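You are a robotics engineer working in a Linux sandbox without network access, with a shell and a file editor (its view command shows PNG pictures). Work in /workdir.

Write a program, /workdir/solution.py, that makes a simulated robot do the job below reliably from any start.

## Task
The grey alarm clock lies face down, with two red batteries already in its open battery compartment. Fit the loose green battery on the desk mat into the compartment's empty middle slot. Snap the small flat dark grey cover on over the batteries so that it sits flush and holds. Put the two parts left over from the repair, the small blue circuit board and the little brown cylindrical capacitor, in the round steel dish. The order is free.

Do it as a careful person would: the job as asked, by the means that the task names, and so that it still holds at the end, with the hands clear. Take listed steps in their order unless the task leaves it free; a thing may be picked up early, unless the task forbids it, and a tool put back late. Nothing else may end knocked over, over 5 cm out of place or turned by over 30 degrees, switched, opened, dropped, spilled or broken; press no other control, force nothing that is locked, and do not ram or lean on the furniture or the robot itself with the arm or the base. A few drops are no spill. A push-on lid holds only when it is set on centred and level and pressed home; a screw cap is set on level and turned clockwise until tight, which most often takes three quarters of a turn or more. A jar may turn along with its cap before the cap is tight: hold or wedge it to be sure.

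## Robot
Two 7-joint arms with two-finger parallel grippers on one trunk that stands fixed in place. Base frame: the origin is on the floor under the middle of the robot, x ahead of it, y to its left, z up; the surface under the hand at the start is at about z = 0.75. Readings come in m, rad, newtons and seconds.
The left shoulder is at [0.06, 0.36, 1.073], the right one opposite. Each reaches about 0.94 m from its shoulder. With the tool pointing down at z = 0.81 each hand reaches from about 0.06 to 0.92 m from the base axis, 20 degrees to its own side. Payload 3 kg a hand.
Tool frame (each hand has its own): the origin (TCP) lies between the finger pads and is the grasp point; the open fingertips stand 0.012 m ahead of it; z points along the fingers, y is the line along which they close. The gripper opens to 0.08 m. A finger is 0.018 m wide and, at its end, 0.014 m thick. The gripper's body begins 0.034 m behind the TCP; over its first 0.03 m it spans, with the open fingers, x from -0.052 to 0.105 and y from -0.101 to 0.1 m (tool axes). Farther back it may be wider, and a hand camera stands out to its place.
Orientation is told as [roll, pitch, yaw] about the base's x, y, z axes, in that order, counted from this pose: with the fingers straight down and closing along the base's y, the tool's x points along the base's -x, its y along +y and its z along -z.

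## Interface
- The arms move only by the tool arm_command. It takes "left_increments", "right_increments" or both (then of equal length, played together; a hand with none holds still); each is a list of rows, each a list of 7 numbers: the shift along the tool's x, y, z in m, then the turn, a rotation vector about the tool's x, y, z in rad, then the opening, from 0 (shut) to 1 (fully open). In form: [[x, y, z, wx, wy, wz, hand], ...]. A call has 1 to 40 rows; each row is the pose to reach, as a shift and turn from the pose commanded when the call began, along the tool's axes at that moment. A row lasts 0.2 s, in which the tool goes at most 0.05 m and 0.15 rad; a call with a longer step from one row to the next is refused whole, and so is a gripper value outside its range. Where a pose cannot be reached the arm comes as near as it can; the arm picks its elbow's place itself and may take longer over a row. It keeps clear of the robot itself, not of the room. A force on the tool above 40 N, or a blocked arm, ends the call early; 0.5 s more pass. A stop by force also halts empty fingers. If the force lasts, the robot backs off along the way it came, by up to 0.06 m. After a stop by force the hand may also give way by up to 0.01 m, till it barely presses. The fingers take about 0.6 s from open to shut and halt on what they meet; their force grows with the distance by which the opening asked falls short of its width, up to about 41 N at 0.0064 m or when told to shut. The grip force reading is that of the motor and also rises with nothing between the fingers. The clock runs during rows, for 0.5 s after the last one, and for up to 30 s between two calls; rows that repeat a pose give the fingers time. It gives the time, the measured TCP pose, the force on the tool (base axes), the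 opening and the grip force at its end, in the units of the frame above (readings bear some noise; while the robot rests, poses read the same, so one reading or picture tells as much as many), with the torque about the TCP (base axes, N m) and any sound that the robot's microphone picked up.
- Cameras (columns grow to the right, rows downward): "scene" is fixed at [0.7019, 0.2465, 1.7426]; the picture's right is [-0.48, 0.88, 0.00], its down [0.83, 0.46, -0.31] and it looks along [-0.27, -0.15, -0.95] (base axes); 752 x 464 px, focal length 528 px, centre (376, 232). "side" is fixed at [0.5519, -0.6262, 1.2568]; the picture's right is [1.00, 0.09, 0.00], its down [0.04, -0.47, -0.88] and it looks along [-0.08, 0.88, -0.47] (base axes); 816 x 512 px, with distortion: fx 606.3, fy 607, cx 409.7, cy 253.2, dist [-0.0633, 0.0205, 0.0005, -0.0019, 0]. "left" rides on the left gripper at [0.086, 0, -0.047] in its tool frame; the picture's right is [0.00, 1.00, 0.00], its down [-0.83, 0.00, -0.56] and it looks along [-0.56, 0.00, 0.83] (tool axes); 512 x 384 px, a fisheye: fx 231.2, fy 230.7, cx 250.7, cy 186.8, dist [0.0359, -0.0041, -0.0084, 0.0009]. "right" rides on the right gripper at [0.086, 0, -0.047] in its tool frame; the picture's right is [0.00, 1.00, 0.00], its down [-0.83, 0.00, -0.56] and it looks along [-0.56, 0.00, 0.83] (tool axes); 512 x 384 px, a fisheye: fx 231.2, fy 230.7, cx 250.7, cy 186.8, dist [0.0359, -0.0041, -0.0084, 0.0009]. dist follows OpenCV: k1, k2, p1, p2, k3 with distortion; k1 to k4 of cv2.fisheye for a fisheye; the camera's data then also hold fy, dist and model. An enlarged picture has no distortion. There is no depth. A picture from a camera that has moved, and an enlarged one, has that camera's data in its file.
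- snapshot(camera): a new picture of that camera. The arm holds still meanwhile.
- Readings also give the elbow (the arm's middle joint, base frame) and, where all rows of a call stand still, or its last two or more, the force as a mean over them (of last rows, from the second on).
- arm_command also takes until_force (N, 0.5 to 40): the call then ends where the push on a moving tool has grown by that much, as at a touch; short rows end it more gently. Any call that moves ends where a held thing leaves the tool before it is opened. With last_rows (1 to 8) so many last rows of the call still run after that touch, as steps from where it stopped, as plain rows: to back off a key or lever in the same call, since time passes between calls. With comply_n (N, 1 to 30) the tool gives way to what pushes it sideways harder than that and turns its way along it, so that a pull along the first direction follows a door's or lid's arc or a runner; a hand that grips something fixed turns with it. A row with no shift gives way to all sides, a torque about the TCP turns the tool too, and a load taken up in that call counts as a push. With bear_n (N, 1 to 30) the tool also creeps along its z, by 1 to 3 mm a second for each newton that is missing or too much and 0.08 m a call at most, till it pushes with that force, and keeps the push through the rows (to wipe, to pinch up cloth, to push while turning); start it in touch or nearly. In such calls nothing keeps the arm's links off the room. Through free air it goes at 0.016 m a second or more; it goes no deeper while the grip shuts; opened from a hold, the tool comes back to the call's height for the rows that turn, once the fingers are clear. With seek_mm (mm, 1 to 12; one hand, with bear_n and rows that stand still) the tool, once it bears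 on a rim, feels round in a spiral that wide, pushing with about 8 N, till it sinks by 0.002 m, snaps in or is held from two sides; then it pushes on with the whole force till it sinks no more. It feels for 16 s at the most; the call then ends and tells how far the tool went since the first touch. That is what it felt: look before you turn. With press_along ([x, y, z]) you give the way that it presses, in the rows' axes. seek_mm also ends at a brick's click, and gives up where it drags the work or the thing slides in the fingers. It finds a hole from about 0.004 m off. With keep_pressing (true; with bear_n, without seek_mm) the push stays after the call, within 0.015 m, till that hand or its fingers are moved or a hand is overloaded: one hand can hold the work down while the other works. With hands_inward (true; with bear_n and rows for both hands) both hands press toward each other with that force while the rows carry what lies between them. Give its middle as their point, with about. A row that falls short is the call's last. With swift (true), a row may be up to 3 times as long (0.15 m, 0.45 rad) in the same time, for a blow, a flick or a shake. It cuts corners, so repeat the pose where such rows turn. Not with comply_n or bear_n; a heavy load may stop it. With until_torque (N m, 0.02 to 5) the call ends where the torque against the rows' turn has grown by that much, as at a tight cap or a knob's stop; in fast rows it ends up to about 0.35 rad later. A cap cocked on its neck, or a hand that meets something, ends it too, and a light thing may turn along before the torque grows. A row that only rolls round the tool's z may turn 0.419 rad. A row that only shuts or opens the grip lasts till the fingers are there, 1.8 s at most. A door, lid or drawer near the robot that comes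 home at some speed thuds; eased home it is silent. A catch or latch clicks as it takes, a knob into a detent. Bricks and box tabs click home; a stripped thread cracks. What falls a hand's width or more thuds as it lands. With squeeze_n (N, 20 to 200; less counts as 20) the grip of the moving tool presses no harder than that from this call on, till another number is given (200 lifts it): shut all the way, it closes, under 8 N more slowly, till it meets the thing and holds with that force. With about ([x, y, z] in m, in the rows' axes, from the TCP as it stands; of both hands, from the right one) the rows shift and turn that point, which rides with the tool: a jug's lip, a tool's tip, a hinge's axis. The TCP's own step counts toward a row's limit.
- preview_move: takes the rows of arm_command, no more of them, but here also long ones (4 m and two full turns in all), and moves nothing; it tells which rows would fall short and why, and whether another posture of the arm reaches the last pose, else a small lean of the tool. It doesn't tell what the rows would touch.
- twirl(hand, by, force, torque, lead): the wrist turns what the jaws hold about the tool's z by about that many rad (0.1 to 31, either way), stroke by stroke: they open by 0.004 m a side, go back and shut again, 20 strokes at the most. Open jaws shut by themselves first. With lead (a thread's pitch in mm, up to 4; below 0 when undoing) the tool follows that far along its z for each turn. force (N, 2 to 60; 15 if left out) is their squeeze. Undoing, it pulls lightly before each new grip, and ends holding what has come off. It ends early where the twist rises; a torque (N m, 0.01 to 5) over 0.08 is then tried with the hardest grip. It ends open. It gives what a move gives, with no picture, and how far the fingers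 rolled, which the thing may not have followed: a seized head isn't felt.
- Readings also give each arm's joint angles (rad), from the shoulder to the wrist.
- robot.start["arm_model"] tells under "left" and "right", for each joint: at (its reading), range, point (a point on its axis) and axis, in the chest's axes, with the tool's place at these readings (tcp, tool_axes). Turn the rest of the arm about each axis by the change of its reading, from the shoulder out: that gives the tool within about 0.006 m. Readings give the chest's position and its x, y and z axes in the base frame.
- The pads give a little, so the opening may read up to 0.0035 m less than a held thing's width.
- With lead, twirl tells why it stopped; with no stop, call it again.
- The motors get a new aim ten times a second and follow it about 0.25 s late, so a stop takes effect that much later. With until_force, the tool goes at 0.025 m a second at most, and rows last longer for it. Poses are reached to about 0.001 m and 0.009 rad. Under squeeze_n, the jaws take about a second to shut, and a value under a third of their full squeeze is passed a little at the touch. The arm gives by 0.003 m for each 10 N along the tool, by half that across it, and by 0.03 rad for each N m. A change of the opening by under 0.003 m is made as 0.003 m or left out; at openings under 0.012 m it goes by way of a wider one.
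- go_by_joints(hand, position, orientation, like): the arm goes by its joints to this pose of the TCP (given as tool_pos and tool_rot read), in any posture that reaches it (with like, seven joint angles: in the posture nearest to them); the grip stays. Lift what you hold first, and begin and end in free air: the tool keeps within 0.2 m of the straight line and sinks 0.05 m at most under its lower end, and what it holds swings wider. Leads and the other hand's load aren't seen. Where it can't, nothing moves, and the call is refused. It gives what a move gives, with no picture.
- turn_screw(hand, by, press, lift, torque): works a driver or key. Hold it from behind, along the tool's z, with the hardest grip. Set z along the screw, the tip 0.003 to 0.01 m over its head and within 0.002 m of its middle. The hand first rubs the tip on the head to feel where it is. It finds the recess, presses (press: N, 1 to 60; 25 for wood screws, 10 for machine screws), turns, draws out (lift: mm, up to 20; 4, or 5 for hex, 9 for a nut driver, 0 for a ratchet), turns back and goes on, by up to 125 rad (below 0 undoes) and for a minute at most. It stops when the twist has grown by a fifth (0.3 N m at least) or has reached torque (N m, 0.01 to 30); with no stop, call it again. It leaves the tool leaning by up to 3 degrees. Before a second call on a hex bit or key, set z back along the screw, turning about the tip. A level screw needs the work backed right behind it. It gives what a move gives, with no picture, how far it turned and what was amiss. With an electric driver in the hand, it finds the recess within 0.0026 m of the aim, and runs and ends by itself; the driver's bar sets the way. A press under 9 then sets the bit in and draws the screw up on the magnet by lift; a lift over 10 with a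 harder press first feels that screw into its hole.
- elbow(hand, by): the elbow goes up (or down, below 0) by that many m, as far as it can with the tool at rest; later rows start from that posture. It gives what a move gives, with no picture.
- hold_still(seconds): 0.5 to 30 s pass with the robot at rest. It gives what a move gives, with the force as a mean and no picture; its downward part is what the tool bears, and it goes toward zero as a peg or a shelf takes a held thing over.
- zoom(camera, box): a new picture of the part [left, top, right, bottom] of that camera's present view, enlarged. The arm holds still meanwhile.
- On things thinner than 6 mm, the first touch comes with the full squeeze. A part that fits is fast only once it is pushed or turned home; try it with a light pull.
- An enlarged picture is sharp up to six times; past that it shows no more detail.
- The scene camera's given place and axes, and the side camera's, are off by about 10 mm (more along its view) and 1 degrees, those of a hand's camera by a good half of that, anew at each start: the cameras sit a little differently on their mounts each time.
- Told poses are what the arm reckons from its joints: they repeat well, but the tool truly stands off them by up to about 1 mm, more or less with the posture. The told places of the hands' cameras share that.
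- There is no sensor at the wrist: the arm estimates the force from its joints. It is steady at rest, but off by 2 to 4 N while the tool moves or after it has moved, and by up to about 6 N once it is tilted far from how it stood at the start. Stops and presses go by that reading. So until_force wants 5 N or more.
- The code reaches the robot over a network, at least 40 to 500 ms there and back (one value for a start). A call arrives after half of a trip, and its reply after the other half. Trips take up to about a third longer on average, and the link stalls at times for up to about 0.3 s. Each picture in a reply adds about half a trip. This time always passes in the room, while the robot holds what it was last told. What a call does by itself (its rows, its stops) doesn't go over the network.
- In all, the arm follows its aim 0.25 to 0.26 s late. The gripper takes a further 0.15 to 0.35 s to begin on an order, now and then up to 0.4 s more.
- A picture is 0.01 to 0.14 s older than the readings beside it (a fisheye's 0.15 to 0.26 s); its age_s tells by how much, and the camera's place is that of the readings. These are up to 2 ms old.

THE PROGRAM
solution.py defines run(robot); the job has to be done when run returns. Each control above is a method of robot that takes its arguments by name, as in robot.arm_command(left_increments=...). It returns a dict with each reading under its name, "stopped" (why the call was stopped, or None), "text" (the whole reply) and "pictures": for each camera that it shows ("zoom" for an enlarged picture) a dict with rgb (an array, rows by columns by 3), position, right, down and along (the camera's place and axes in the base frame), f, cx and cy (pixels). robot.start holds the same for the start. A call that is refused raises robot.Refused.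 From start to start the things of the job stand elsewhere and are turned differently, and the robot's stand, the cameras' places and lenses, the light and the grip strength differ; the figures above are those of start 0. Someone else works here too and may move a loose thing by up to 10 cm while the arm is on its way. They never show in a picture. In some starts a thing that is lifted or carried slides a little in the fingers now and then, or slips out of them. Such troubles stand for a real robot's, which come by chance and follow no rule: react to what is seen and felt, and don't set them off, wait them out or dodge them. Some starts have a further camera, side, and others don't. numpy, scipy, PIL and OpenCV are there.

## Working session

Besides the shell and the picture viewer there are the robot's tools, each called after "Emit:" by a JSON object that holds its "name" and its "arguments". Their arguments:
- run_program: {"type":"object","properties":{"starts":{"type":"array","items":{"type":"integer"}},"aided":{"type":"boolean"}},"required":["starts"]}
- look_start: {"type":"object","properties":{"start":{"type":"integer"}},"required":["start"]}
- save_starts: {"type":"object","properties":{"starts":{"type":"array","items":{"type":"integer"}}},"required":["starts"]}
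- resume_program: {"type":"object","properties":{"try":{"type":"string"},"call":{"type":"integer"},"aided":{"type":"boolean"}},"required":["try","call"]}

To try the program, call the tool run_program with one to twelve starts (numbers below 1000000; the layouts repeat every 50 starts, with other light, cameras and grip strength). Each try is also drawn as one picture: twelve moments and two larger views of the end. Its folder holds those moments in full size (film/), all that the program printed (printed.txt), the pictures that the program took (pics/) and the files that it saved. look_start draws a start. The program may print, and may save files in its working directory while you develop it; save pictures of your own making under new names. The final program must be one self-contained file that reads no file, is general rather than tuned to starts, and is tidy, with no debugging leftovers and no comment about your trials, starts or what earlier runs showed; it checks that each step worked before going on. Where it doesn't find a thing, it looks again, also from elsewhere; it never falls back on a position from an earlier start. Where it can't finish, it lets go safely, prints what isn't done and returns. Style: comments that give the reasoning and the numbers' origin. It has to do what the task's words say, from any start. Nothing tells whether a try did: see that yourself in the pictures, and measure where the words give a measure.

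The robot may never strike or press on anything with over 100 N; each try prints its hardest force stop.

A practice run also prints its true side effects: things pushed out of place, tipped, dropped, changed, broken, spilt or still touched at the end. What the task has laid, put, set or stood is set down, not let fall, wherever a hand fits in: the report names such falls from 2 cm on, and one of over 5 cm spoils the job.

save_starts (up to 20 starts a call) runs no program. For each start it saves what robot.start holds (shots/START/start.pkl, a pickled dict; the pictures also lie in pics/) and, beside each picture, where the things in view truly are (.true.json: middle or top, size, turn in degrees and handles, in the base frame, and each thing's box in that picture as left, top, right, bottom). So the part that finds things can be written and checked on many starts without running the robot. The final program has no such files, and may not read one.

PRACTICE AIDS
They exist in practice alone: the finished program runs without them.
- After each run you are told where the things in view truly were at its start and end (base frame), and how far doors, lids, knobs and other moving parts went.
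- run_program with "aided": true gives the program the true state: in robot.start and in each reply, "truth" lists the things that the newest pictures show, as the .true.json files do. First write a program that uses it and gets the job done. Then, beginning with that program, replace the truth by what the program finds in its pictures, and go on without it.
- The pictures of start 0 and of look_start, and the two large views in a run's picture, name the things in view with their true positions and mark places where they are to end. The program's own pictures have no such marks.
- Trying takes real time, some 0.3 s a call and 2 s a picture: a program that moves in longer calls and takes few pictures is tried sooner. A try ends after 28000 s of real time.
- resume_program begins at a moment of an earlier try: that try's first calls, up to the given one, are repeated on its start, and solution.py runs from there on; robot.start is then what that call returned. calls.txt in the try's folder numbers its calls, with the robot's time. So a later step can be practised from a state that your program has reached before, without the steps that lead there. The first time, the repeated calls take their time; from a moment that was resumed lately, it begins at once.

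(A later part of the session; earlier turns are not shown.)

```bash
cd /workdir; cat src/job.py | head -520
```

```text
# For each thing: its finder and the least score that counts (between the best of other things and its
# own worst), the camera's distance and the picture's radius for a close look, the height at which it is
# seen, and for those that are lifted their length, width and height and the squeeze (N).
# At 0.225 m the fingertips pass above the jug, wherever a lead takes them.
Kind = namedtuple("Kind", "name find least distance radius z size squeeze", defaults=(None, 0))
CAPACITOR = Kind("capacitor", find_capacitor, 0.6, 0.225, 0.06, MAT_Z, (*CAPACITOR_SIZE, 0.012), 20)
BOARD = Kind("circuit board", find_board, 0.6, 0.225, 0.06, MAT_Z, (*BOARD_SIZE, 0.004), 20)
BATTERY = Kind("battery", find_battery, 0.6, 0.225, 0.06, MAT_Z, (*BATTERY_SIZE, 0.0105), 40)
COVER = Kind("cover", find_cover, 0.58, 0.19, 0.07, MAT_Z, (*COVER_SIZE, 0.004), 30)
DISH = Kind("dish", find_dish, 0.32, 0.25, 0.115, MAT_Z)
COMPARTMENT = Kind("battery compartment", find_compartment, 0.0, 0.13, 0.045, RIM_Z)

# Wide views from above these points take in all of the desk that the hand works on.
STATIONS = {"left": ((0.58, 0.42), (0.58, 0.17), (0.50, -0.10)), "right": ((0.50, -0.13), (0.64, -0.08))}

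Grasp = namedtuple("Grasp", "pos yaw opening plain")


def apart(one, other):
    return np.linalg.norm((one - other)[:2])


def footprint(thing, length, width):
    """Points all over a thing's outline on the desk."""
    grid = np.meshgrid(np.linspace(-length / 2, length / 2, 25), np.linspace(-width / 2, width / 2, 13))
    return thing.pos + np.stack(grid, axis=-1).reshape(-1, 2) @ level_axes(thing.yaw)


def grasps(kind, thing, shift):
    """Ways to take a thing, best first: plainly across it at shift from its middle, else shifted or turned."""
    length, width, _ = kind.size
    body = footprint(thing, length, width)
    ways = [(0, shift, 0)] + [(turn, length * k, 0) for turn in (0, 20, -20, 35, -35) for k in (0, 0.25, -0.25)]
    if kind is not CAPACITOR:    # its wires rule out a grasp from end to end or on the very end
        ways[4:4] = [(90, 0, 0), (0, 0.38 * length, 0), (0, -0.38 * length, 0), (90, 0, 0.007), (90, 0, -0.007)]
    for slack, (turn, *offset) in product((0.006, 0.003), ways):
        pos, yaw = thing.pos + offset @ level_axes(thing.yaw), thing.yaw + rad(turn)
        along, across = level_axes(yaw) @ (body - pos).T
        across = across[np.abs(along) < 0.011]    # what lies between the fingers, which are 18 mm wide
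        yield Grasp(pos + (across.max() + across.min()) / 2 * level_axes(yaw)[1], yaw,
                    np.ptp(across) + slack, [turn, *offset] == [0, shift, 0])


def room(grasp, obstacles, shift=0.0):
    """How far the fingers, shifted so, stay from obstacles: points whose z counts from the fingertips."""
    along, across = np.abs(level_axes(grasp.yaw) @ (obstacles - grasp.pos - shift).T)
    thickness = np.interp(obstacles[:, 2], [0.018, 0.035], [0.015, 0.0265])    # measured in the hand's pictures
    return np.maximum(along - 0.0095, across - grasp.opening / 2 - thickness).min(initial=0.1)


class Desk:
    """What both hands have learnt about the desk."""

    def __init__(self):
        self.seen = {}          # for each kind of thing, where it was last seen or let go
        self.vacated = {}       # and the pose of the hand that first lifted it, where there is now room
        self.open_mat = None    # a patch of mat that is good for measuring a camera's mount
        self.dish_slides = 0


class Worker(Hand):
    """A hand that finds things, picks them up and sets them down."""

    def __init__(self, robot, side, desk):
        super().__init__(robot, side)
        self.desk, self.ready = desk, False
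        self.overview, self.view = [], None    # the latest wide views, and the latest close one
        self.doubted = np.zeros(3)             # where a glance last failed to find a thing
        self.load = None                       # the kind of thing in the fingers
        self.taken = None                      # the pose at which it was taken, and the opening that it kept

    def park(self):
        if apart(self.pos, PARK[self.side]) > 0.01:
            self.rise(TRAVEL_Z)
            self.move(np.array(PARK[self.side]), 0.0)

    def survey(self, shift=0.0, yaw=0.0):
        spots = [np.array([x + shift, y - shift, MAT_Z]) for x, y in STATIONS[self.side]]
        self.overview = [(self.look(spot, 0.38, 0.21, yaw), spot) for spot in spots]

    def sightings(self, kind, views):
        """The three best matches in wide views; close looks decide between them.

        Matches well beyond all that has been found so far are left alone: the monitor stands there.
        """
        far = max((thing.pos[0] for thing in self.desk.seen.values()), default=np.inf) + 0.09
        found = [thing for view, spot in views for thing in kind.find(view, spot, 0.25, 0.0008)
                 if thing.score > 0.8 * kind.least and thing.pos[0] < far]
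        return sorted(found, key=lambda thing: -thing.score)[:3]

    def prepare(self):
        """Survey the desk, then measure the camera's mount over the open mat where the loose parts lie."""
        self.survey()
        spots = [spot for _, spot in self.overview]
        parts = [thing.pos for kind in (BATTERY, BOARD, CAPACITOR)
                 for thing in self.sightings(kind, self.overview)[:1] if thing.score > 0.85]
        if self.desk.open_mat is not None:
            spots.insert(0, self.desk.open_mat)
        elif parts:
            spots.insert(0, at_height(np.mean(parts, axis=0), MAT_Z))
        for spot in spots:
            error = mount_error(self.calibration_views(spot), spot)
            if error is not None:
                self.error, self.ready, self.desk.open_mat = error, True, spot
                self.overview = [(view.corrected(self.error), spot) for view, spot in self.overview]
                print('   mount', self.side, error.tolist())  #dbg
                return
        raise Setback("the camera's mount could not be measured")

    def leads(self, kind):
        """Where to look for a thing: where it was and round there, then all over the desk from three sides."""
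        if kind in self.desk.seen:
            yield self.desk.seen[kind]
            spot = at_height(self.desk.seen[kind].pos, MAT_Z)
            yield from self.sightings(kind, [(self.look(spot, 0.30, 0.19, self.yaw), spot)])
        else:
            yield from self.sightings(kind, self.overview)
        for shift, yaw in ((0.0, 0.0), (0.07, rad(-80)), (-0.07, rad(80))):
            self.survey(shift, yaw)
            yield from self.sightings(kind, self.overview)

    def spot(self, kind, near, reach):
        """The best match in the latest close view within reach of this point, or None."""
        found = kind.find(self.view, at_height(near, kind.z), reach, 0.0002)
        return max(found, key=lambda thing: thing.score, default=None)

    def close_look(self, kind, lead):
        """The thing near this lead, or None.

        It is seen from straight above, so that its height does not matter, or else, in case glare has
        hidden it, from 15 degrees aside.
        """
        for pitch in rad([16, 1]):
            for _ in range(3):
                point = at_height(lead.pos, kind.z)
                self.view = self.look(point, kind.distance, kind.radius, self.in_line(lead.yaw, point), pitch)
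                thing = self.spot(kind, point, 0.06)
                if thing is None or thing.score < kind.least:
                    break
                if apart(thing.pos, point) < 0.012:
                    return thing
                lead = thing
        return None

    def locate(self, kind):
        for lead in self.leads(kind):
            thing = self.close_look(kind, lead)
            if thing:
                self.desk.seen[kind] = thing
                return thing
        raise Setback(f"the {kind.name} is nowhere to be seen")

    def glance(self, kind, thing, radius):
        """A last look from where the hand has arrived, since things may get moved while it is on its way.

        The view is oblique and glare may spoil it, so a place that a close look has confirmed since
        is not doubted again.
        """
        self.view = self.picture(thing.pos, radius)
        now = self.spot(kind, thing.pos, 0.04)
        print('   glance', kind.name, now and (np.round((now.pos - thing.pos) * 1000, 1), round(np.degrees(wrap(now.yaw - thing.yaw)), 1), round(now.score, 2)))  #dbg
        if now and apart(now.pos, thing.pos) < 0.009:
            return now
        if apart(self.doubted, thing.pos) < 0.004:
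            return thing
        self.doubted = thing.pos
        raise Setback(f"the {kind.name} is no longer where it was")

    def obstacles(self, kind, thing, floor):
        """What stands above the floor round the thing just located: the other loose parts, and all that is tall."""
        spot = at_height(thing.pos, MAT_Z)
        view = self.look(spot, 0.225, 0.10, self.yaw)
        self.move(self.pos + 0.05 * heading(self.yaw + np.pi / 2), self.yaw, self.pose[4], hold=1)
        points = raised_points(view, self.picture(spot, 0.10), spot, floor - MAT_Z + 0.012)    # the noise is 4 mm
        own = (np.abs((points - thing.pos) @ level_axes(thing.yaw).T) < np.array(kind.size[:2]) / 2 + 0.004).all(axis=1)
        points = [points[~own] - floor * UP]
        for other in {CAPACITOR, BOARD, BATTERY} - {kind}:
            for part in other.find(view, spot, 0.10, 0.0004):
                if floor < part.pos[2] < floor + 0.012:    # its outer 2 mm may be brushed aside
                    points.append(footprint(part, other.size[0] - 0.004, other.size[1] - 0.004) - floor * UP)
        return np.concatenate(points)

    def feel(self, point, yaw):
        """Bring the shut fingertips down on something expected at this point; the height at which they meet it."""
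        self.rise(CARRY_Z + 0.015)
        self.move(at_height(point, max(point[2] + 0.03 + TIP, CARRY_Z + 0.015)), yaw, opening=0.0, hold=3)
        self.settle(at_height(point, max(point[2] + 0.012 + TIP, CARRY_Z)), yaw)
        return self.touch(point[2] + TIP) - TIP

    def bear(self, point, push, **options):
        """Bear down with the fingertips on what they have met at this point, with about this force."""
        goal = np.r_[point + (TIP - push / STIFFNESS) * UP, self.yaw, 0, 0]
        return self.follow(goal, step=0.002, hold=1, **options)

    def drag(self, point, yaw, shift):
        """Slide a thing by this shift with the shut fingertips on top of it, at this point."""
        height = self.feel(point, self.in_line(yaw, point))
        print('   drag', np.round(point, 4), np.round(shift, 3), round(height, 4))  #dbg
        if abs(height - point[2]) < 0.009:
            self.bear(at_height(point, height), 7)
            self.bear(at_height(point + shift, height), 7, until_force=15)
            print('   dragged', self.force)  #dbg
        self.rise(self.pos[2] + 0.01, step=0.003)
        self.rise(TRAVEL_Z)

    def make_room(self, kind, thing, floor, obstacles):
        """Drag a thing that the fingers do not fit round to the nearest place where they do."""
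        holds = [Grasp(thing.pos + np.array([a * kind.size[0], b]) @ level_axes(thing.yaw), thing.yaw + turn, 0.0, False)
                 for a, b, turn in product((0, 0.3, -0.3), (0, 0.007, -0.007), (0, np.pi / 2))]
        hold = max(holds, key=lambda hold: min(room(hold, obstacles), 0.003))
        plain = next(grasps(kind, thing, 0.0))
        shifts = [far * heading(rad(angle)) for far in (0.015, 0.03, 0.045) for angle in range(0, 360, 15)]
        shift = max(shifts, key=lambda shift: min(room(plain, obstacles, shift), 0.008)
                    + 3 * min(room(hold, obstacles, shift / 2), room(hold, obstacles, shift), 0.0))
        if room(hold, obstacles) > -0.002:
            self.drag(at_height(hold.pos, floor + kind.size[2]), hold.yaw, shift)
            self.desk.seen[kind] = thing._replace(pos=thing.pos + shift)

    def pick(self, kind, thing, shift=0.0, yaw_near=None):
        """Lift the thing just located; True if it lay on the mat and could be taken plainly."""
        floor = thing.pos[2] - kind.size[2] / 2
        floor = next((level for level in (MAT_Z, RIM_Z) if abs(floor - level) < 0.007), floor)
        obstacles = self.obstacles(kind, thing, floor)
        ways = [way for way in grasps(kind, thing, shift) if room(way, obstacles) > 0]
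        ways.sort(key=lambda way: -min(room(way, obstacles), 0.002))
        for attempt in range(4):
            if not ways or attempt == 3:
                self.make_room(kind, thing, floor, obstacles)
                raise Setback(f"the fingers find no room round the {kind.name}")
            grasp = ways.pop(0)
            print('   grasp', kind.name, np.round(grasp.pos, 4), 'turn', round(np.degrees(grasp.yaw - thing.yaw)), 'open', round(grasp.opening, 4), grasp.plain, 'room', round(room(grasp, obstacles), 4), 'floor', round(floor, 4))  #dbg
            yaw = wrap(grasp.yaw, self.easy_yaw(grasp.pos) if yaw_near is None else yaw_near, np.pi)
            self.rise(TRAVEL_Z)
            self.move(at_height(grasp.pos, TRAVEL_Z), yaw, opening=grasp.opening, hold=2)
            self.settle(at_height(grasp.pos, max(CARRY_Z, floor + 0.03 + TIP)), yaw)
            if floor == MAT_Z:    # what lies higher is too near the lens to be known
                self.glance(kind, thing, 0.04)
            height = self.touch(floor + TIP, 0.006)
            print('   touch', round(height - TIP, 4))  #dbg
            if height < floor + TIP + 0.004:
                break
            # Something unseen is in the way: go on with the grasps that are most unlike this one.
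            ways.sort(key=lambda way: abs(wrap(way.yaw - grasp.yaw, period=np.pi)) < rad(10))
        # The fingertips grip just clear of what they felt, or, if they felt nothing, at the thing's underside.
        self.move(at_height(grasp.pos, (height if height > floor + TIP - 0.003 else floor + TIP) + 0.0003))
        self.follow(self.pose, 0.0, squeeze_n=kind.squeeze)
        if self.width < kind.size[1] - 0.004:    # the pads give, so the reading may be 3.5 mm short
            self.set_opening(grasp.opening)
            raise Setback(f"the fingers missed the {kind.name}")
        self.load, self.taken, self.sounds = kind, np.r_[self.measured(), self.width], ""
        self.desk.vacated.setdefault(kind, self.taken)
        # A thing that lay aslant hangs below the fingertips: down to the mat, or 13 mm into the compartment.
        self.rise(self.taken[2] + (0.024 if floor == RIM_Z else CARRY_Z - TIP - MAT_Z), step=0.02)
        return grasp.plain and floor == MAT_Z

    def holding(self):
        return self.load is not None and self.width > self.taken[6] - 0.004

    def carry(self, point, yaw):
        """Take the load level to above the point; it goes up first if it is low."""
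        self.rise(CARRY_Z, step=0.02)
        self.settle(at_height(point, max(CARRY_Z, self.pos[2])), yaw, step=0.03)

    def unload(self):
        self.desk.seen[self.load], self.load = Thing(self.pos, self.yaw, 1.0), None

    def release(self, gap=0.006):
        """Open just enough to come clear, and go up."""
        if not self.holding():
            raise Setback(f"the {self.load.name} slipped out")
        self.unload()
        self.set_opening(max(self.width + gap, 0.0125))
        self.rise(self.pos[2] + 0.025, step=0.008)

    def set_down(self, pose):
        """Set the load down where a hand in this pose has taken something from."""
        self.carry(pose[:3], self.in_line(pose[3], pose[:3]))
        self.touch(pose[2])
        self.release()

    def let_go(self):
        """After a setback: what is still held goes back where it was taken from."""
        try:
            if self.holding():
                self.set_down(self.taken)
        except Setback:
            if self.holding():
                self.touch(MAT_Z + TIP)
                self.release()
        if self.load:
            self.unload()
        self.rise(TRAVEL_Z)


def in_dish(thing, dish):
    return apart(thing.pos, dish.pos) < 0.055    # its floor is 115 mm across


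def slide_dish(hand, dish, part):
    """Slide the dish away from a part that has come to lie under its flaring wall, but never far in all."""
    if hand.desk.dish_slides < 2:
        hand.desk.dish_slides += 1
        away = np.arctan2(*(dish.pos - part.pos)[1::-1])
        hand.drag(at_height(dish.pos + 0.015 * heading(away), DISH_FLOOR_Z), away, 0.024 * heading(away))
        raise Setback("the dish was in the way")


def put_in_dish(hand, kind, offset):
    """Set a part down on the dish's floor, offset from the middle so that both lie side by side."""
    dish = hand.locate(DISH)
    try:
        part = hand.locate(kind)
    except Setback:
        if kind in hand.desk.seen and 0.055 < apart(hand.desk.seen[kind].pos, dish.pos) < 0.16:
            slide_dish(hand, dish, hand.desk.seen[kind])
        raise
    if in_dish(part, dish):
        return
    if apart(part.pos, dish.pos) < DISH_RADIUS + 0.012 and part.pos[2] < DISH_Z - 0.015:
        slide_dish(hand, dish, part)
    hand.pick(kind, part, yaw_near=hand.easy_yaw(part.pos) - rad(60))
    # The gripper's long side and its camera are turned away from the jug beyond the mat's end.
    yaw = max(rad(-90), hand.easy_yaw(dish.pos) - TURN)
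    spread = np.sign(offset) * np.clip(0.035 - hand.width / 2, 0, abs(offset))
    hand.carry(dish.pos + spread * heading(yaw + np.pi / 2), yaw)
    hand.glance(DISH, dish._replace(pos=at_height(dish.pos, DISH_FLOOR_Z)), 0.1)
    # A part that has slid in the fingers hangs lower and touches sooner; the rim would be 28 mm sooner.
    early = hand.touch(DISH_FLOOR_Z + TIP) - (DISH_FLOOR_Z + TIP)
    print('   dish floor', round(early, 4))  #dbg
    if not -0.004 < early < 0.016:
        raise Setback("the dish's floor is not where it was seen")
    hand.release()
    if not in_dish(hand.locate(kind), hand.locate(DISH)):
        raise Setback(f"the {kind.name} is not in the dish")


def along(slot, distance, z):
    """A point on the middle slot's axis, this far from its middle toward the spring."""
    return at_height(slot.pos + distance * heading(slot.yaw), z)


def approach_slot(hand, yaw):
    """Carry the load to just short of the compartment, which the camera then sees past it; its pose now."""
    slot = hand.desk.seen[COMPARTMENT]
    hand.carry(slot.pos + 0.062 * heading(yaw), yaw)
    slot = hand.desk.seen[COMPARTMENT] = hand.glance(COMPARTMENT, slot, 0.042)
    return slot


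def put_battery_aside(hand):
    """Set the battery down where the board has made room, to be taken afresh."""
    hand.set_down(hand.desk.vacated.get(BOARD, np.r_[hand.desk.open_mat + TIP * UP, 0]))


def take_battery_out(hand, battery):
    """Lift a battery that lies wrongly in the compartment by its outer end, which stands above the rim."""
    outward = np.sign((battery.pos - hand.desk.seen[COMPARTMENT].pos) @ heading(battery.yaw))
    hand.pick(BATTERY, battery._replace(pos=at_height(battery.pos, RIM_Z + BATTERY_SIZE[1] / 2)), 0.016 * outward)
    put_battery_aside(hand)


def take_battery(hand):
    """Lift the battery near its plus end; how far ahead along the tool's x its minus end then is."""
    for _ in range(3):
        battery = hand.locate(BATTERY)
        easy = hand.easy_yaw(battery.pos)
        way = 1 if abs(wrap(battery.yaw - easy)) < TURN else -1    # -1: the hand is turned half round
        if apart(battery.pos, hand.desk.seen[COMPARTMENT].pos) < 0.03:
            take_battery_out(hand, battery)
        elif hand.pick(BATTERY, battery, 0.011, wrap(battery.yaw + np.pi * (way < 0), easy)):
            return way * ((hand.taken[:3] - battery.pos) @ heading(battery.yaw) + BATTERY_SIZE[0] / 2)
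        else:
            put_battery_aside(hand)
    raise Setback("the battery could not be taken the right way")


def lay_battery(hand):
    """Lay the battery into the slot, minus end down against the spring, plus end on the contact block."""
    reach = take_battery(hand)
    minus_end = np.array([reach, 0, TIP + 0.0003 - BATTERY_SIZE[1] / 2])
    slot = hand.desk.seen[COMPARTMENT]
    yaw = wrap(slot.yaw + np.pi * (reach > 0), hand.easy_yaw(slot.pos))
    slot = approach_slot(hand, yaw)
    # The fingers are too thick for the well. Tilted, they stay over its rim while the minus end dips in.
    yaw, pitch = wrap(slot.yaw, yaw, np.pi), -np.sign(reach) * rad(PITCH)
    pos = along(slot, 0.015, RIM_Z - DIP) - tool_axes(yaw, pitch) @ minus_end
    hand.carry(pos, yaw)
    hand.settle(pos + 0.015 * UP, yaw, pitch)
    hand.follow(np.r_[pos, yaw, pitch, 0], step=0.002, until_force=6)
    short = hand.measured()[2] - pos[2]
    print('   lay short', round(short, 4))  #dbg
    if short > 0.010:
        raise Setback("the battery did not go into the slot")
    pos += (short + 0.0007) * (short > 0.0007) * UP + 0.007 * heading(slot.yaw)    # the spring's tip is at 21 mm
    hand.follow(np.r_[pos, yaw, pitch, 0], step=0.002, until_force=6)
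    hand.release(gap=0.004)

PITCH, DIP = 23, 0.004

def battery_in_slot(hand):
    """The compartment, and whether the green battery lies along its middle with the plus end at the block."""
    slot = hand.locate(COMPARTMENT)
    for battery in find_battery(hand.view, at_height(slot.pos, RIM_Z - 0.01), 0.05, 0.0002):
        hand.desk.seen[BATTERY] = battery
        offset = level_axes(slot.yaw) @ (battery.pos - slot.pos)
        skew = wrap(battery.yaw - slot.yaw - np.pi)
        print('   battery', np.round(offset * 1000, 1), round(np.degrees(skew), 1))  #dbg
        if -0.009 < offset[0] < 0.004 and abs(offset[1]) < 0.004 and abs(skew) < rad(14):
            return slot, True
    return slot, False


def pinch(hand, slot, push):
    """Squeeze the battery against its spring so that the plus end drops off the block."""
    yaw = wrap(slot.yaw - np.pi / 2, hand.easy_yaw(slot.pos))

    def stance(width, roll, z=RIM_Z - push / STIFFNESS):
        return np.r_[along(slot, 0.037, z) - tool_axes(yaw, 0, roll) @ [0, width / 2, TIP], yaw, 0, roll]

    above = stance(0.0695, -0.04, RIM_Z + 0.012)
    hand.move(above[:3] + 0.015 * UP, *above[3:], opening=0.0695)
    hand.settle(above[:3], *above[3:])
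    hand.follow(stance(0.0695, -0.04), step=0.003, hold=1)
    for width, roll in ((0.066, -0.04), (0.0625, -0.04), (0.059, -0.04), (0.0555, -0.04), (0.0555, 0), (0.061, 0)):
        hand.follow(stance(width, roll), width, hold=3)
    hand.follow(stance(0.061, 0, RIM_Z + 0.02), step=0.008)


def press_battery(hand, slot):
    """Press on the plus end; True if the fingers get down to the top of a seated battery, 3 mm below the rim."""
    point = along(slot, -0.009, RIM_Z - 0.003)
    height = hand.feel(point, wrap(slot.yaw - np.pi / 2, hand.easy_yaw(slot.pos)))
    if height < RIM_Z + 0.002:
        hand.bear(point, 10)
    print('   press', round(height, 4), round(hand.tip_z, 4), hand.force)  #dbg
    seated = hand.tip_z < RIM_Z - 0.0012
    hand.rise(RIM_Z + 0.02 + TIP, step=0.008)
    return seated


def fit_battery(hand):
    slot, laid = battery_in_slot(hand)
    if not laid:
        lay_battery(hand)
        slot, laid = battery_in_slot(hand)
    for push in (11, 11, 13, 16, 20):
        if not laid:
            raise Setback("the battery does not lie in the slot")
        pinch(hand, slot, push)
        slot, laid = battery_in_slot(hand)
        if laid and press_battery(hand, slot):
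            slot, laid = battery_in_slot(hand)
            if laid:
                return
    take_battery_out(hand, hand.locate(BATTERY))
    raise Setback("the battery would not go down")


def cover_in_place(cover, slot):
    offset = level_axes(slot.yaw) @ (cover.pos - slot.pos)
    print('   cover', np.round(offset * 1000, 1), round(np.degrees(wrap(cover.yaw - slot.yaw)), 1), round(cover.pos[2], 4), round(cover.score, 2))  #dbg
    return np.abs(offset).max() < 0.0025 and abs(wrap(cover.yaw - slot.yaw)) < rad(4)


def lay_cover(hand, cover):
    """Set the cover on the compartment, its tab at the notch by the springs."""
    # With the camera leading the way, the cover stops short over the clock's back, not beyond its far end.
    hand.pick(COVER, cover, yaw_near=hand.easy_yaw(cover.pos) + rad(60))
    turn = hand.taken[3] - cover.yaw
    grip = level_axes(cover.yaw) @ (hand.taken[:3] - cover.pos)
    grip -= heading(turn + np.pi / 2)[:2] * (heading(turn + np.pi / 2)[:2] @ grip)    # the jaws centre it sideways
    slot = hand.desk.seen[COMPARTMENT]
    yaw = wrap(slot.yaw + turn, hand.easy_yaw(slot.pos))
    slot = approach_slot(hand, yaw)
    hand.carry(slot.pos + grip @ level_axes(slot.yaw), wrap(slot.yaw + turn, yaw))
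    height = hand.touch(RIM_Z + 0.0015 + TIP)
    print('   cover touch', round(height - TIP, 4))  #dbg
    hand.release()


def press_cover(hand, slot):
    """Press on the cover's middle, harder by steps, till it snaps; True if it has and lies flush."""
    yaw = wrap(slot.yaw - np.pi / 2, hand.easy_yaw(slot.pos))
    before = hand.feel(along(slot, 0, RIM_Z + 0.003), yaw)
    for push in range(8, 48, 3):
        if "snap" in hand.sounds or not hand.bear(along(slot, 0, before), push):
            break
    print('   snap', hand.sounds, push, hand.force, round(before, 4), round(hand.tip_z, 4))  #dbg
    hand.rise(RIM_Z + 0.008 + TIP, step=0.005)
    after = hand.touch(RIM_Z + 0.002 + TIP) - TIP
    print('   after', round(after, 4))  #dbg
    hand.rise(CARRY_Z, step=0.008)
    return ("snap" in hand.sounds or before - after > 0.0008) and after < RIM_Z + 0.004


def lay_cover_flat(hand):
    """A cover that slips out over the clock's end comes to lean there; if so, put it back on the mat."""
    slot = hand.desk.seen[COMPARTMENT]
    end = along(slot, 0.118, MAT_Z + 0.02)
    view = hand.look(end, 0.19, 0.07, wrap(slot.yaw + np.pi, hand.easy_yaw(end)), 0.0)
    found = [find_leaning_cover(view, end, slot.yaw, rad(tilt)) for tilt in (0, 12, 24, 36, 48)]
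    best = int(np.argmax([cover.score for cover in found]))
    if best > 1 and found[best].score > 0.64:    # with the tilt free, other things score up to 0.6
        hand.pick(COVER, found[best]._replace(pos=found[best].pos - 0.003 * UP))
        hand.set_down(hand.desk.vacated[COVER])


def fit_cover(hand):
    again = COVER in hand.desk.vacated
    if again:
        lay_cover_flat(hand)
    cover = hand.locate(COVER)
    if again and apart(cover.pos, hand.desk.seen[COMPARTMENT].pos) > 0.065:    # the batteries are open to view
        if not battery_in_slot(hand)[1]:
            fit_battery(hand)
        cover = hand.locate(COVER)
    if not cover_in_place(cover, hand.desk.seen[COMPARTMENT]):
        lay_cover(hand, cover)
```

```bash
cd /workdir; sed -n 520,570p src/job.py; cat src/core.py
```

```text
        lay_cover(hand, cover)
        if not cover_in_place(hand.locate(COVER), hand.desk.seen[COMPARTMENT]):
            raise Setback("the cover does not lie centred on the compartment")
    if not press_cover(hand, hand.desk.seen[COMPARTMENT]):
        hand.pick(COVER, hand.locate(COVER))
        hand.set_down(hand.desk.vacated[COVER])
        fit_battery(hand)
        raise Setback("the cover did not snap")
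    cover_in_place(hand.locate(COVER), hand.desk.seen[COMPARTMENT])  #dbg


def attempt(hand, other, step, tries):
    """Do a step, afresh after each setback; what went wrong last, or None once it is done."""
    other.park()
    for _ in range(tries):
        try:
            if not hand.ready:
                hand.prepare()
            step(hand)
            return None
        except Setback as setback:
            trouble = str(setback)
            print('SETBACK', trouble[:90])  #dbg
            hand.let_go()
    return trouble


def run(robot):
    desk = Desk()
    left, right = Worker(robot, "left", desk), Worker(robot, "right", desk)
    undone = {"battery": "not begun", "cover": "not begun"}
    for last in (False, False, True):
        for kind, offset in ((BOARD, 0.018), (CAPACITOR, -0.026)):
            undone[kind.name] = attempt(right, left, lambda hand: put_in_dish(hand, kind, offset), 4)
        if last or not undone["cover"]:
            break
        if undone["battery"]:
            undone["battery"] = attempt(left, right, fit_battery, 6)
        if not undone["battery"]:
            undone["cover"] = attempt(left, right, fit_cover, 6)
    left.park()
    right.park()
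    for name, trouble in undone.items():
        if trouble:
            print(f"Not done: the {name} ({trouble}).")
from collections import namedtuple
from itertools import combinations, product

import cv2
import numpy as np
from scipy.optimize import least_squares
from scipy.spatial.transform import Rotation

rad = np.radians
UP = np.array([0.0, 0.0, 1.0])

# The robot (metres), from its data sheet and the joints in its arm model.
TIP = 0.012                # the fingertips stand this far ahead of the TCP
WRIST = 0.207              # and the wrist this far behind it
WRIST_REACH = 0.76         # from the shoulder, a little short of the stretched arm
TURN = rad(150)            # the wrist's range to either side, less a margin
STIFFNESS = 2200           # N/m with which the arm bears down when sent below a surface
FULL_OPENING = 0.08
SHOULDER = {"left": np.array([0.06, 0.36, 1.073]), "right": np.array([0.06, -0.36, 1.073])}
PARK = {"left": (0.45, 0.48, 1.05), "right": (0.36, -0.48, 1.08)}

# Heights: the mat lies 3 mm thick on the desk; nothing on it is taller than 43 mm, the jug beside it 133 mm.
MAT_Z = 0.753
CARRY_Z = MAT_Z + 0.051 + TIP    # low, so that what slips out has not far to fall
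TRAVEL_Z = MAT_Z + 0.112         # the gripper's body, 34 mm above the TCP, clears the jug


def heading(angle):
    """Level unit vector at this angle from the base's x."""
    return np.array([np.cos(angle), np.sin(angle), 0.0])


def level_axes(yaw):
    """Rows: along the heading yaw, and a quarter turn anticlockwise from it."""
    return np.array([heading(yaw), heading(yaw + np.pi / 2)])


def wrap(angle, about=0.0, period=2 * np.pi):
    """The angle that is equal modulo period and lies nearest to about."""
    return about + (angle - about + period / 2) % period - period / 2


def at_height(point, z):
    return np.array([point[0], point[1], z])


def tool_axes(yaw, pitch=0.0, roll=0.0):
    """The tool's axes as columns; with all angles zero the fingers point straight down."""
    return Rotation.from_euler("xyz", [roll, pitch, yaw]).as_matrix() @ np.diag([-1.0, 1.0, -1.0])


class View:
    """An enlarged (hence undistorted) picture with the pose of its camera."""

    def __init__(self, rgb, position, axes, f, centre):
        self.rgb, self.position, self.axes, self.f, self.centre = rgb, position, axes, f, centre

    @classmethod
    def of(cls, picture):
        axes = np.stack([picture[k] for k in ("right", "down", "along")], axis=1)
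        return cls(picture["rgb"], np.array(picture["position"]), Rotation.from_matrix(axes).as_matrix(),
                   picture["f"], np.array([picture["cx"], picture["cy"]]))

    def corrected(self, error):
        """The same picture, its camera shifted by error[:3] and turned by error[3:] in its own axes."""
        turn = Rotation.from_rotvec(error[3:]).as_matrix()
        return View(self.rgb, self.position + self.axes @ error[:3], self.axes @ turn, self.f, self.centre)

    def project(self, points):
        local = (points - self.position) @ self.axes
        return self.centre + self.f * local[..., :2] / np.maximum(local[..., 2:], 1e-6)

    def on_plane(self, pixels, z):
        """Where the rays of these pixels meet the level plane at height z."""
        flat = (np.asarray(pixels, float) - self.centre) / self.f
        rays = flat @ self.axes[:, :2].T + self.axes[:, 2]
        return self.position + rays * (z - self.position[2]) / rays[..., 2:]


class Plan:
    """A view redrawn to scale as from straight above, true for what lies at the centre's height.

    Columns run along the heading yaw and rows a quarter turn anticlockwise from it, so that angles
    in the plan are angles in the base frame less yaw.
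    """

    def __init__(self, view, centre, reach, scale, yaw=0.0):
        self.centre, self.scale, self.yaw = np.array(centre, float), scale, yaw
        size = 2 * round(reach / scale) + 1
        self.middle = (size - 1) / 2
        grid = np.stack(np.meshgrid(np.arange(size), np.arange(size)), axis=-1)
        source = view.project(self.point(grid)).astype(np.float32)
        self.seen = ((source > 1) & (source < np.array(view.rgb.shape[1::-1]) - 2)).all(axis=-1)
        self.rgb = cv2.remap(view.rgb, source[..., 0], source[..., 1], cv2.INTER_LINEAR)

    def point(self, pixels):
        offset = (np.asarray(pixels, float) - self.middle) * self.scale
        return self.centre + offset @ level_axes(self.yaw)


def white_balance(rgb):
    """Gains that take out a camera's colour cast, from the white lines on the dark mat."""
    ground = cv2.medianBlur(rgb, 15)
    lines = (rgb.mean(axis=2) > 1.8 * ground.mean(axis=2) + 10) & (rgb.max(axis=2) < 245) & (ground.max(axis=2) < 100)
    if lines.sum() < 500:
        return np.ones(3)
    return np.array([0.97, 1.0, 1.06]) / np.median(rgb[lines] / np.maximum(rgb[lines][:, 1:2], 1), axis=0)


def mat_matches(views, centre):
    """For each two views that share enough of the mat's print: their numbers, and its pixels in both."""
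    sift, found = cv2.SIFT_create(1200), []
    for view in views:
        plan = Plan(view, centre, 0.11, 0.0004)
        # Coloured parts are left out: they stand above the mat, and the board is flat enough to pass for it.
        grey = cv2.blur(colours(plan.rgb)["grey"].astype(np.float32), (9, 9)) > 0.5
        inside = cv2.erode((plan.seen & grey).astype(np.uint8), np.ones((21, 21)))
        keys, marks = sift.detectAndCompute(cv2.cvtColor(plan.rgb, cv2.COLOR_RGB2GRAY), inside)
        found.append((plan.point(np.reshape([k.pt for k in keys], (-1, 2))), marks))
    for (i, (spots, marks)), (j, (other_spots, other_marks)) in combinations(enumerate(found), 2):
        if min(len(spots), len(other_spots)) < 12:
            continue
        near = np.linalg.norm(spots[:, None] - other_spots, axis=2) < 0.04
        best = cv2.BFMatcher().knnMatch(marks, other_marks, 2, near.astype(np.uint8))
        good = [m[0] for m in best if len(m) == 2 and m[0].distance < 0.7 * m[1].distance]
        if len(good) < 12:
            continue
        a, b = spots[[m.queryIdx for m in good]], other_spots[[m.trainIdx for m in good]]
        flat = np.flatnonzero(cv2.findHomography(a[:, :2], b[:, :2], cv2.RANSAC, 0.0004)[1])
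        if len(flat) >= 12:
            flat = flat[::1 + len(flat) // 60]
            yield i, j, views[i].project(a[flat]), views[j].project(b[flat])


def mount_error(views, centre):
    """How a hand camera truly sits, from views of one patch of the mat; None if they do not agree.

    The told pose is off by several millimetres, more than the slot allows. The mat's print is flat,
    so with the right correction every feature of it falls on the same spot from every view.
    """
    pairs = list(mat_matches(views, centre))
    if len(pairs) < 2 * len(views) - 3:
        return None
    # Unknowns, each in units of its expected size: the mount (6 mm, 0.6 degrees), the mat's height
    # (2 mm), and for each view what the arm's own reckoning is off by (0.3 mm, 1 mrad).
    unit = np.r_[[0.006] * 3, [0.01] * 3, 0.002, ([3e-4] * 3 + [1e-3] * 3) * len(views)]

    def gaps(unknowns):
        x = np.pad(unknowns, (0, len(unit) - len(unknowns))) * unit
        true = [v.corrected(x[:6]).corrected(e) for v, e in zip(views, x[7:].reshape(-1, 6))]
        return np.concatenate([true[j].project(true[i].on_plane(a, MAT_Z + x[6])) - b for i, j, a, b in pairs]).ravel()

    def misfit(unknowns, damping):
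        pixels = gaps(unknowns)    # features are good to half a pixel; damping disarms wrong matches
        return np.r_[pixels / 0.5 / (1 + pixels ** 2) ** damping, unknowns]

    rough = least_squares(misfit, np.zeros(7), args=(0.25,)).x
    fine = least_squares(misfit, np.pad(rough, (0, len(unit) - 7)), args=(0.5,), max_nfev=40).x
    print('   fit', len(pairs), np.round(np.percentile(np.abs(gaps(fine)), [50, 75, 90]), 2), np.round((rough * unit[:7]) * 1000, 1), np.round((fine * unit)[:7] * 1000, 1), np.abs(fine[7:]).max().round(1))  #dbg
    return (fine * unit)[:6] if np.percentile(np.abs(gaps(fine)), 75) < 0.6 else None


class Setback(Exception):
    """A step did not go as it should; it may be tried again."""


class Hand:
    """One arm: moves given as poses in the base frame, and looks with its camera."""

    def __init__(self, robot, side):
        self.robot, self.side, self.reply = robot, side, robot.start
        self.pose = np.zeros(6)    # as commanded: position, yaw (not wrapped), pitch, roll
        self.pose = self.measured()
        self.opening = self.width
        self.lens = robot.start["pictures"][side]
        camera = View.of(self.lens)
        self.mount = self.axes.T @ (camera.position - self.pos), self.axes.T @ camera.axes
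        self.error, self.gains = np.zeros(6), None    # the camera's true mount and its white balance
        self.sounds = ""           # what the microphone has picked up during this hand's moves

    pos = property(lambda self: self.pose[:3].copy())
    yaw = property(lambda self: self.pose[3])
    axes = property(lambda self: tool_axes(*self.pose[3:]))
    width = property(lambda self: self.reply[self.side + "_width"])
    force = property(lambda self: np.array(self.reply[self.side + "_ft_force"]))
    tip_z = property(lambda self: self.measured()[2] - TIP)

    def measured(self):
        roll, pitch, yaw = self.reply[self.side + "_tool_rot"]
        return np.r_[self.reply[self.side + "_tool_pos"], wrap(yaw, self.yaw), pitch, roll]

    def bearing(self, point):
        offset = point - SHOULDER[self.side]
        return np.arctan2(offset[1], offset[0])

    def easy_yaw(self, point):
        """The middle of the wrist's range, which spans 164 degrees to either side of it."""
        return self.bearing(point) + rad(-45 if self.side == "left" else 45)

    def in_line(self, yaw, point):
        """This yaw or its opposite, whichever is the lesser turn that the wrist allows over the point."""
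        return wrap(yaw, np.clip(self.yaw, *(self.easy_yaw(point) + rad([-60, 60]))), np.pi)

    def follow(self, goal, opening=None, step=0.04, hold=0, **options):
        """Go straight from the commanded pose to goal; False if a force or a slip ended the move."""
        if opening is not None:
            self.opening = opening
        way = goal - self.pose
        count = int(max(1, np.ceil(np.linalg.norm(way[:3]) / step), np.ceil(np.abs(way[3:]).sum() / 0.14)))
        poses = [self.pose + way * min(1, k / count) for k in range(1, count + hold + 1)]
        for first in range(0, len(poses), 20):    # 20 rows turn by under half a turn
            part, axes = poses[first:first + 20], self.axes
            rows = [np.r_[axes.T @ (p[:3] - self.pos),
                          Rotation.from_matrix(axes.T @ tool_axes(*p[3:])).as_rotvec(),
                          min(1.0, self.opening / FULL_OPENING)].tolist() for p in part]
            try:
                self.reply = self.robot.arm_command(**{self.side + "_increments": rows}, **options)
            except self.robot.Refused as refusal:
                raise Setback(f"a move was refused: {refusal}") from None
            self.pose = part[-1]
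            self.sounds += str(self.reply.get("heard", ""))
            if self.reply["stopped"]:
                self.pose = self.measured()
                return False
        return True

    def move(self, pos, yaw=None, pitch=0.0, roll=0.0, **options):
        """A move through free air. It starts from the measured pose, so errors do not add up."""
        goal = np.r_[pos, self.yaw if yaw is None else yaw, pitch, roll]
        self.pose = self.measured()
        if not self.follow(goal, **options):
            raise Setback(self.reply["stopped"])

    def settle(self, pos, yaw, pitch=0.0, roll=0.0, **options):
        """A move ends up to 1 mm off; going there a second time takes that out."""
        self.move(pos, yaw, pitch, roll, **options)
        self.move(pos, yaw, pitch, roll)
        if np.linalg.norm(self.measured()[:3] - pos) > 0.003:
            raise Setback("a place is out of the arm's reach")

    def rise(self, z, **options):
        """Straight up till the TCP is at z, unless it is higher already."""
        pose = self.measured()
        if pose[2] < z - 0.002:
            self.move(at_height(pose, z), *pose[3:], **options)

    def set_opening(self, opening):
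        self.follow(self.pose, opening, hold=4)

    def touch(self, z, beyond=0.007):
        """Go down till the tool bears on something, which is expected with the TCP at z.

        Rows of 2 mm keep the push under about 10 N. A stop well above z may be the drift of the force
        reading, so it counts only when it comes again at the same height.
        """
        goal, earlier = np.r_[at_height(self.pos, z - beyond), self.pose[3:]], np.inf
        while not self.follow(goal, step=0.002, until_force=5):
            if self.pos[2] < z + 0.002 or earlier - self.pos[2] < 0.001:
                break
            earlier = self.pos[2]
        return self.measured()[2]

    def picture(self, point, radius):
        """An enlarged picture of all within radius of the point."""
        pose = self.measured()
        axes = tool_axes(*pose[3:])
        camera = View(None, pose[:3] + axes @ self.mount[0], axes @ self.mount[1], 0, 0).corrected(self.error)
        local = (point - camera.position) @ camera.axes
        off_axis = np.hypot(*local[:2])
        middle = (np.array([self.lens["cx"], self.lens["cy"]])
                  + self.lens["f"] * np.arctan2(off_axis, local[2]) * local[:2] / max(off_axis, 1e-9))
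        size = np.array(self.lens["rgb"].shape[1::-1])
        half = min(self.lens["f"] * np.arctan2(radius, np.linalg.norm(local)), size.min() / 2 - 2)
        middle = np.clip(middle, half + 1, size - half - 1)
        reply = self.robot.zoom(camera=self.side, box=np.r_[middle - half, middle + half].tolist())
        view = View.of(reply["pictures"]["zoom"]).corrected(self.error)
        if self.gains is None:
            self.gains = white_balance(view.rgb)
        view.rgb = np.clip(np.rint(view.rgb * self.gains), 0, 255).astype(np.uint8)
        return view

    def look(self, point, distance, radius, yaw, pitch=rad(16)):
        """Bring the camera over the point, as near to this yaw as the arm allows, and take a picture.

        The point lies 18 degrees off the lens's axis, on the side away from the fingers, which leaves
        them out of the picture; a pitch of 16 degrees then looks straight down on it.
        """
        sight = self.mount[0] + distance * self.mount[1] @ [0, -np.sin(rad(18)), np.cos(rad(18))]

        def strain(turn):
            wrist = point - tool_axes(turn, pitch) @ (sight + WRIST * UP)
            return max(0.0, np.linalg.norm(wrist - SHOULDER[self.side]) - WRIST_REACH), abs(turn - yaw)

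        easy = self.easy_yaw(point)
        yaw = min([np.clip(yaw, easy - TURN, easy + TURN), *np.linspace(easy - TURN, easy + TURN, 31)], key=strain)
        pos = point - tool_axes(yaw, pitch) @ sight
        self.rise(min(pos[2], TRAVEL_Z))
        self.move(pos, yaw, pitch, hold=1)
        return self.picture(point, radius)

    def calibration_views(self, spot):
        # Half a turn in all shows the sideways error; other tilts and distances show the rest.
        stations = ((-90, 16, 0.15, (0.02, 0)), (-45, -12, 0.17, (0, 0)), (0, 16, 0.15, (-0.02, 0.02)),
                    (0, 30, 0.27, (0, 0)), (45, -12, 0.17, (0, 0)), (90, 16, 0.15, (0, -0.02)))
        middle = (2 * self.bearing(spot) + self.easy_yaw(spot)) / 3
        return [self.look(spot + [*shift, 0], distance, 0.085, middle + rad(turn), rad(pitch))
                for turn, pitch, distance, shift in stations]
```

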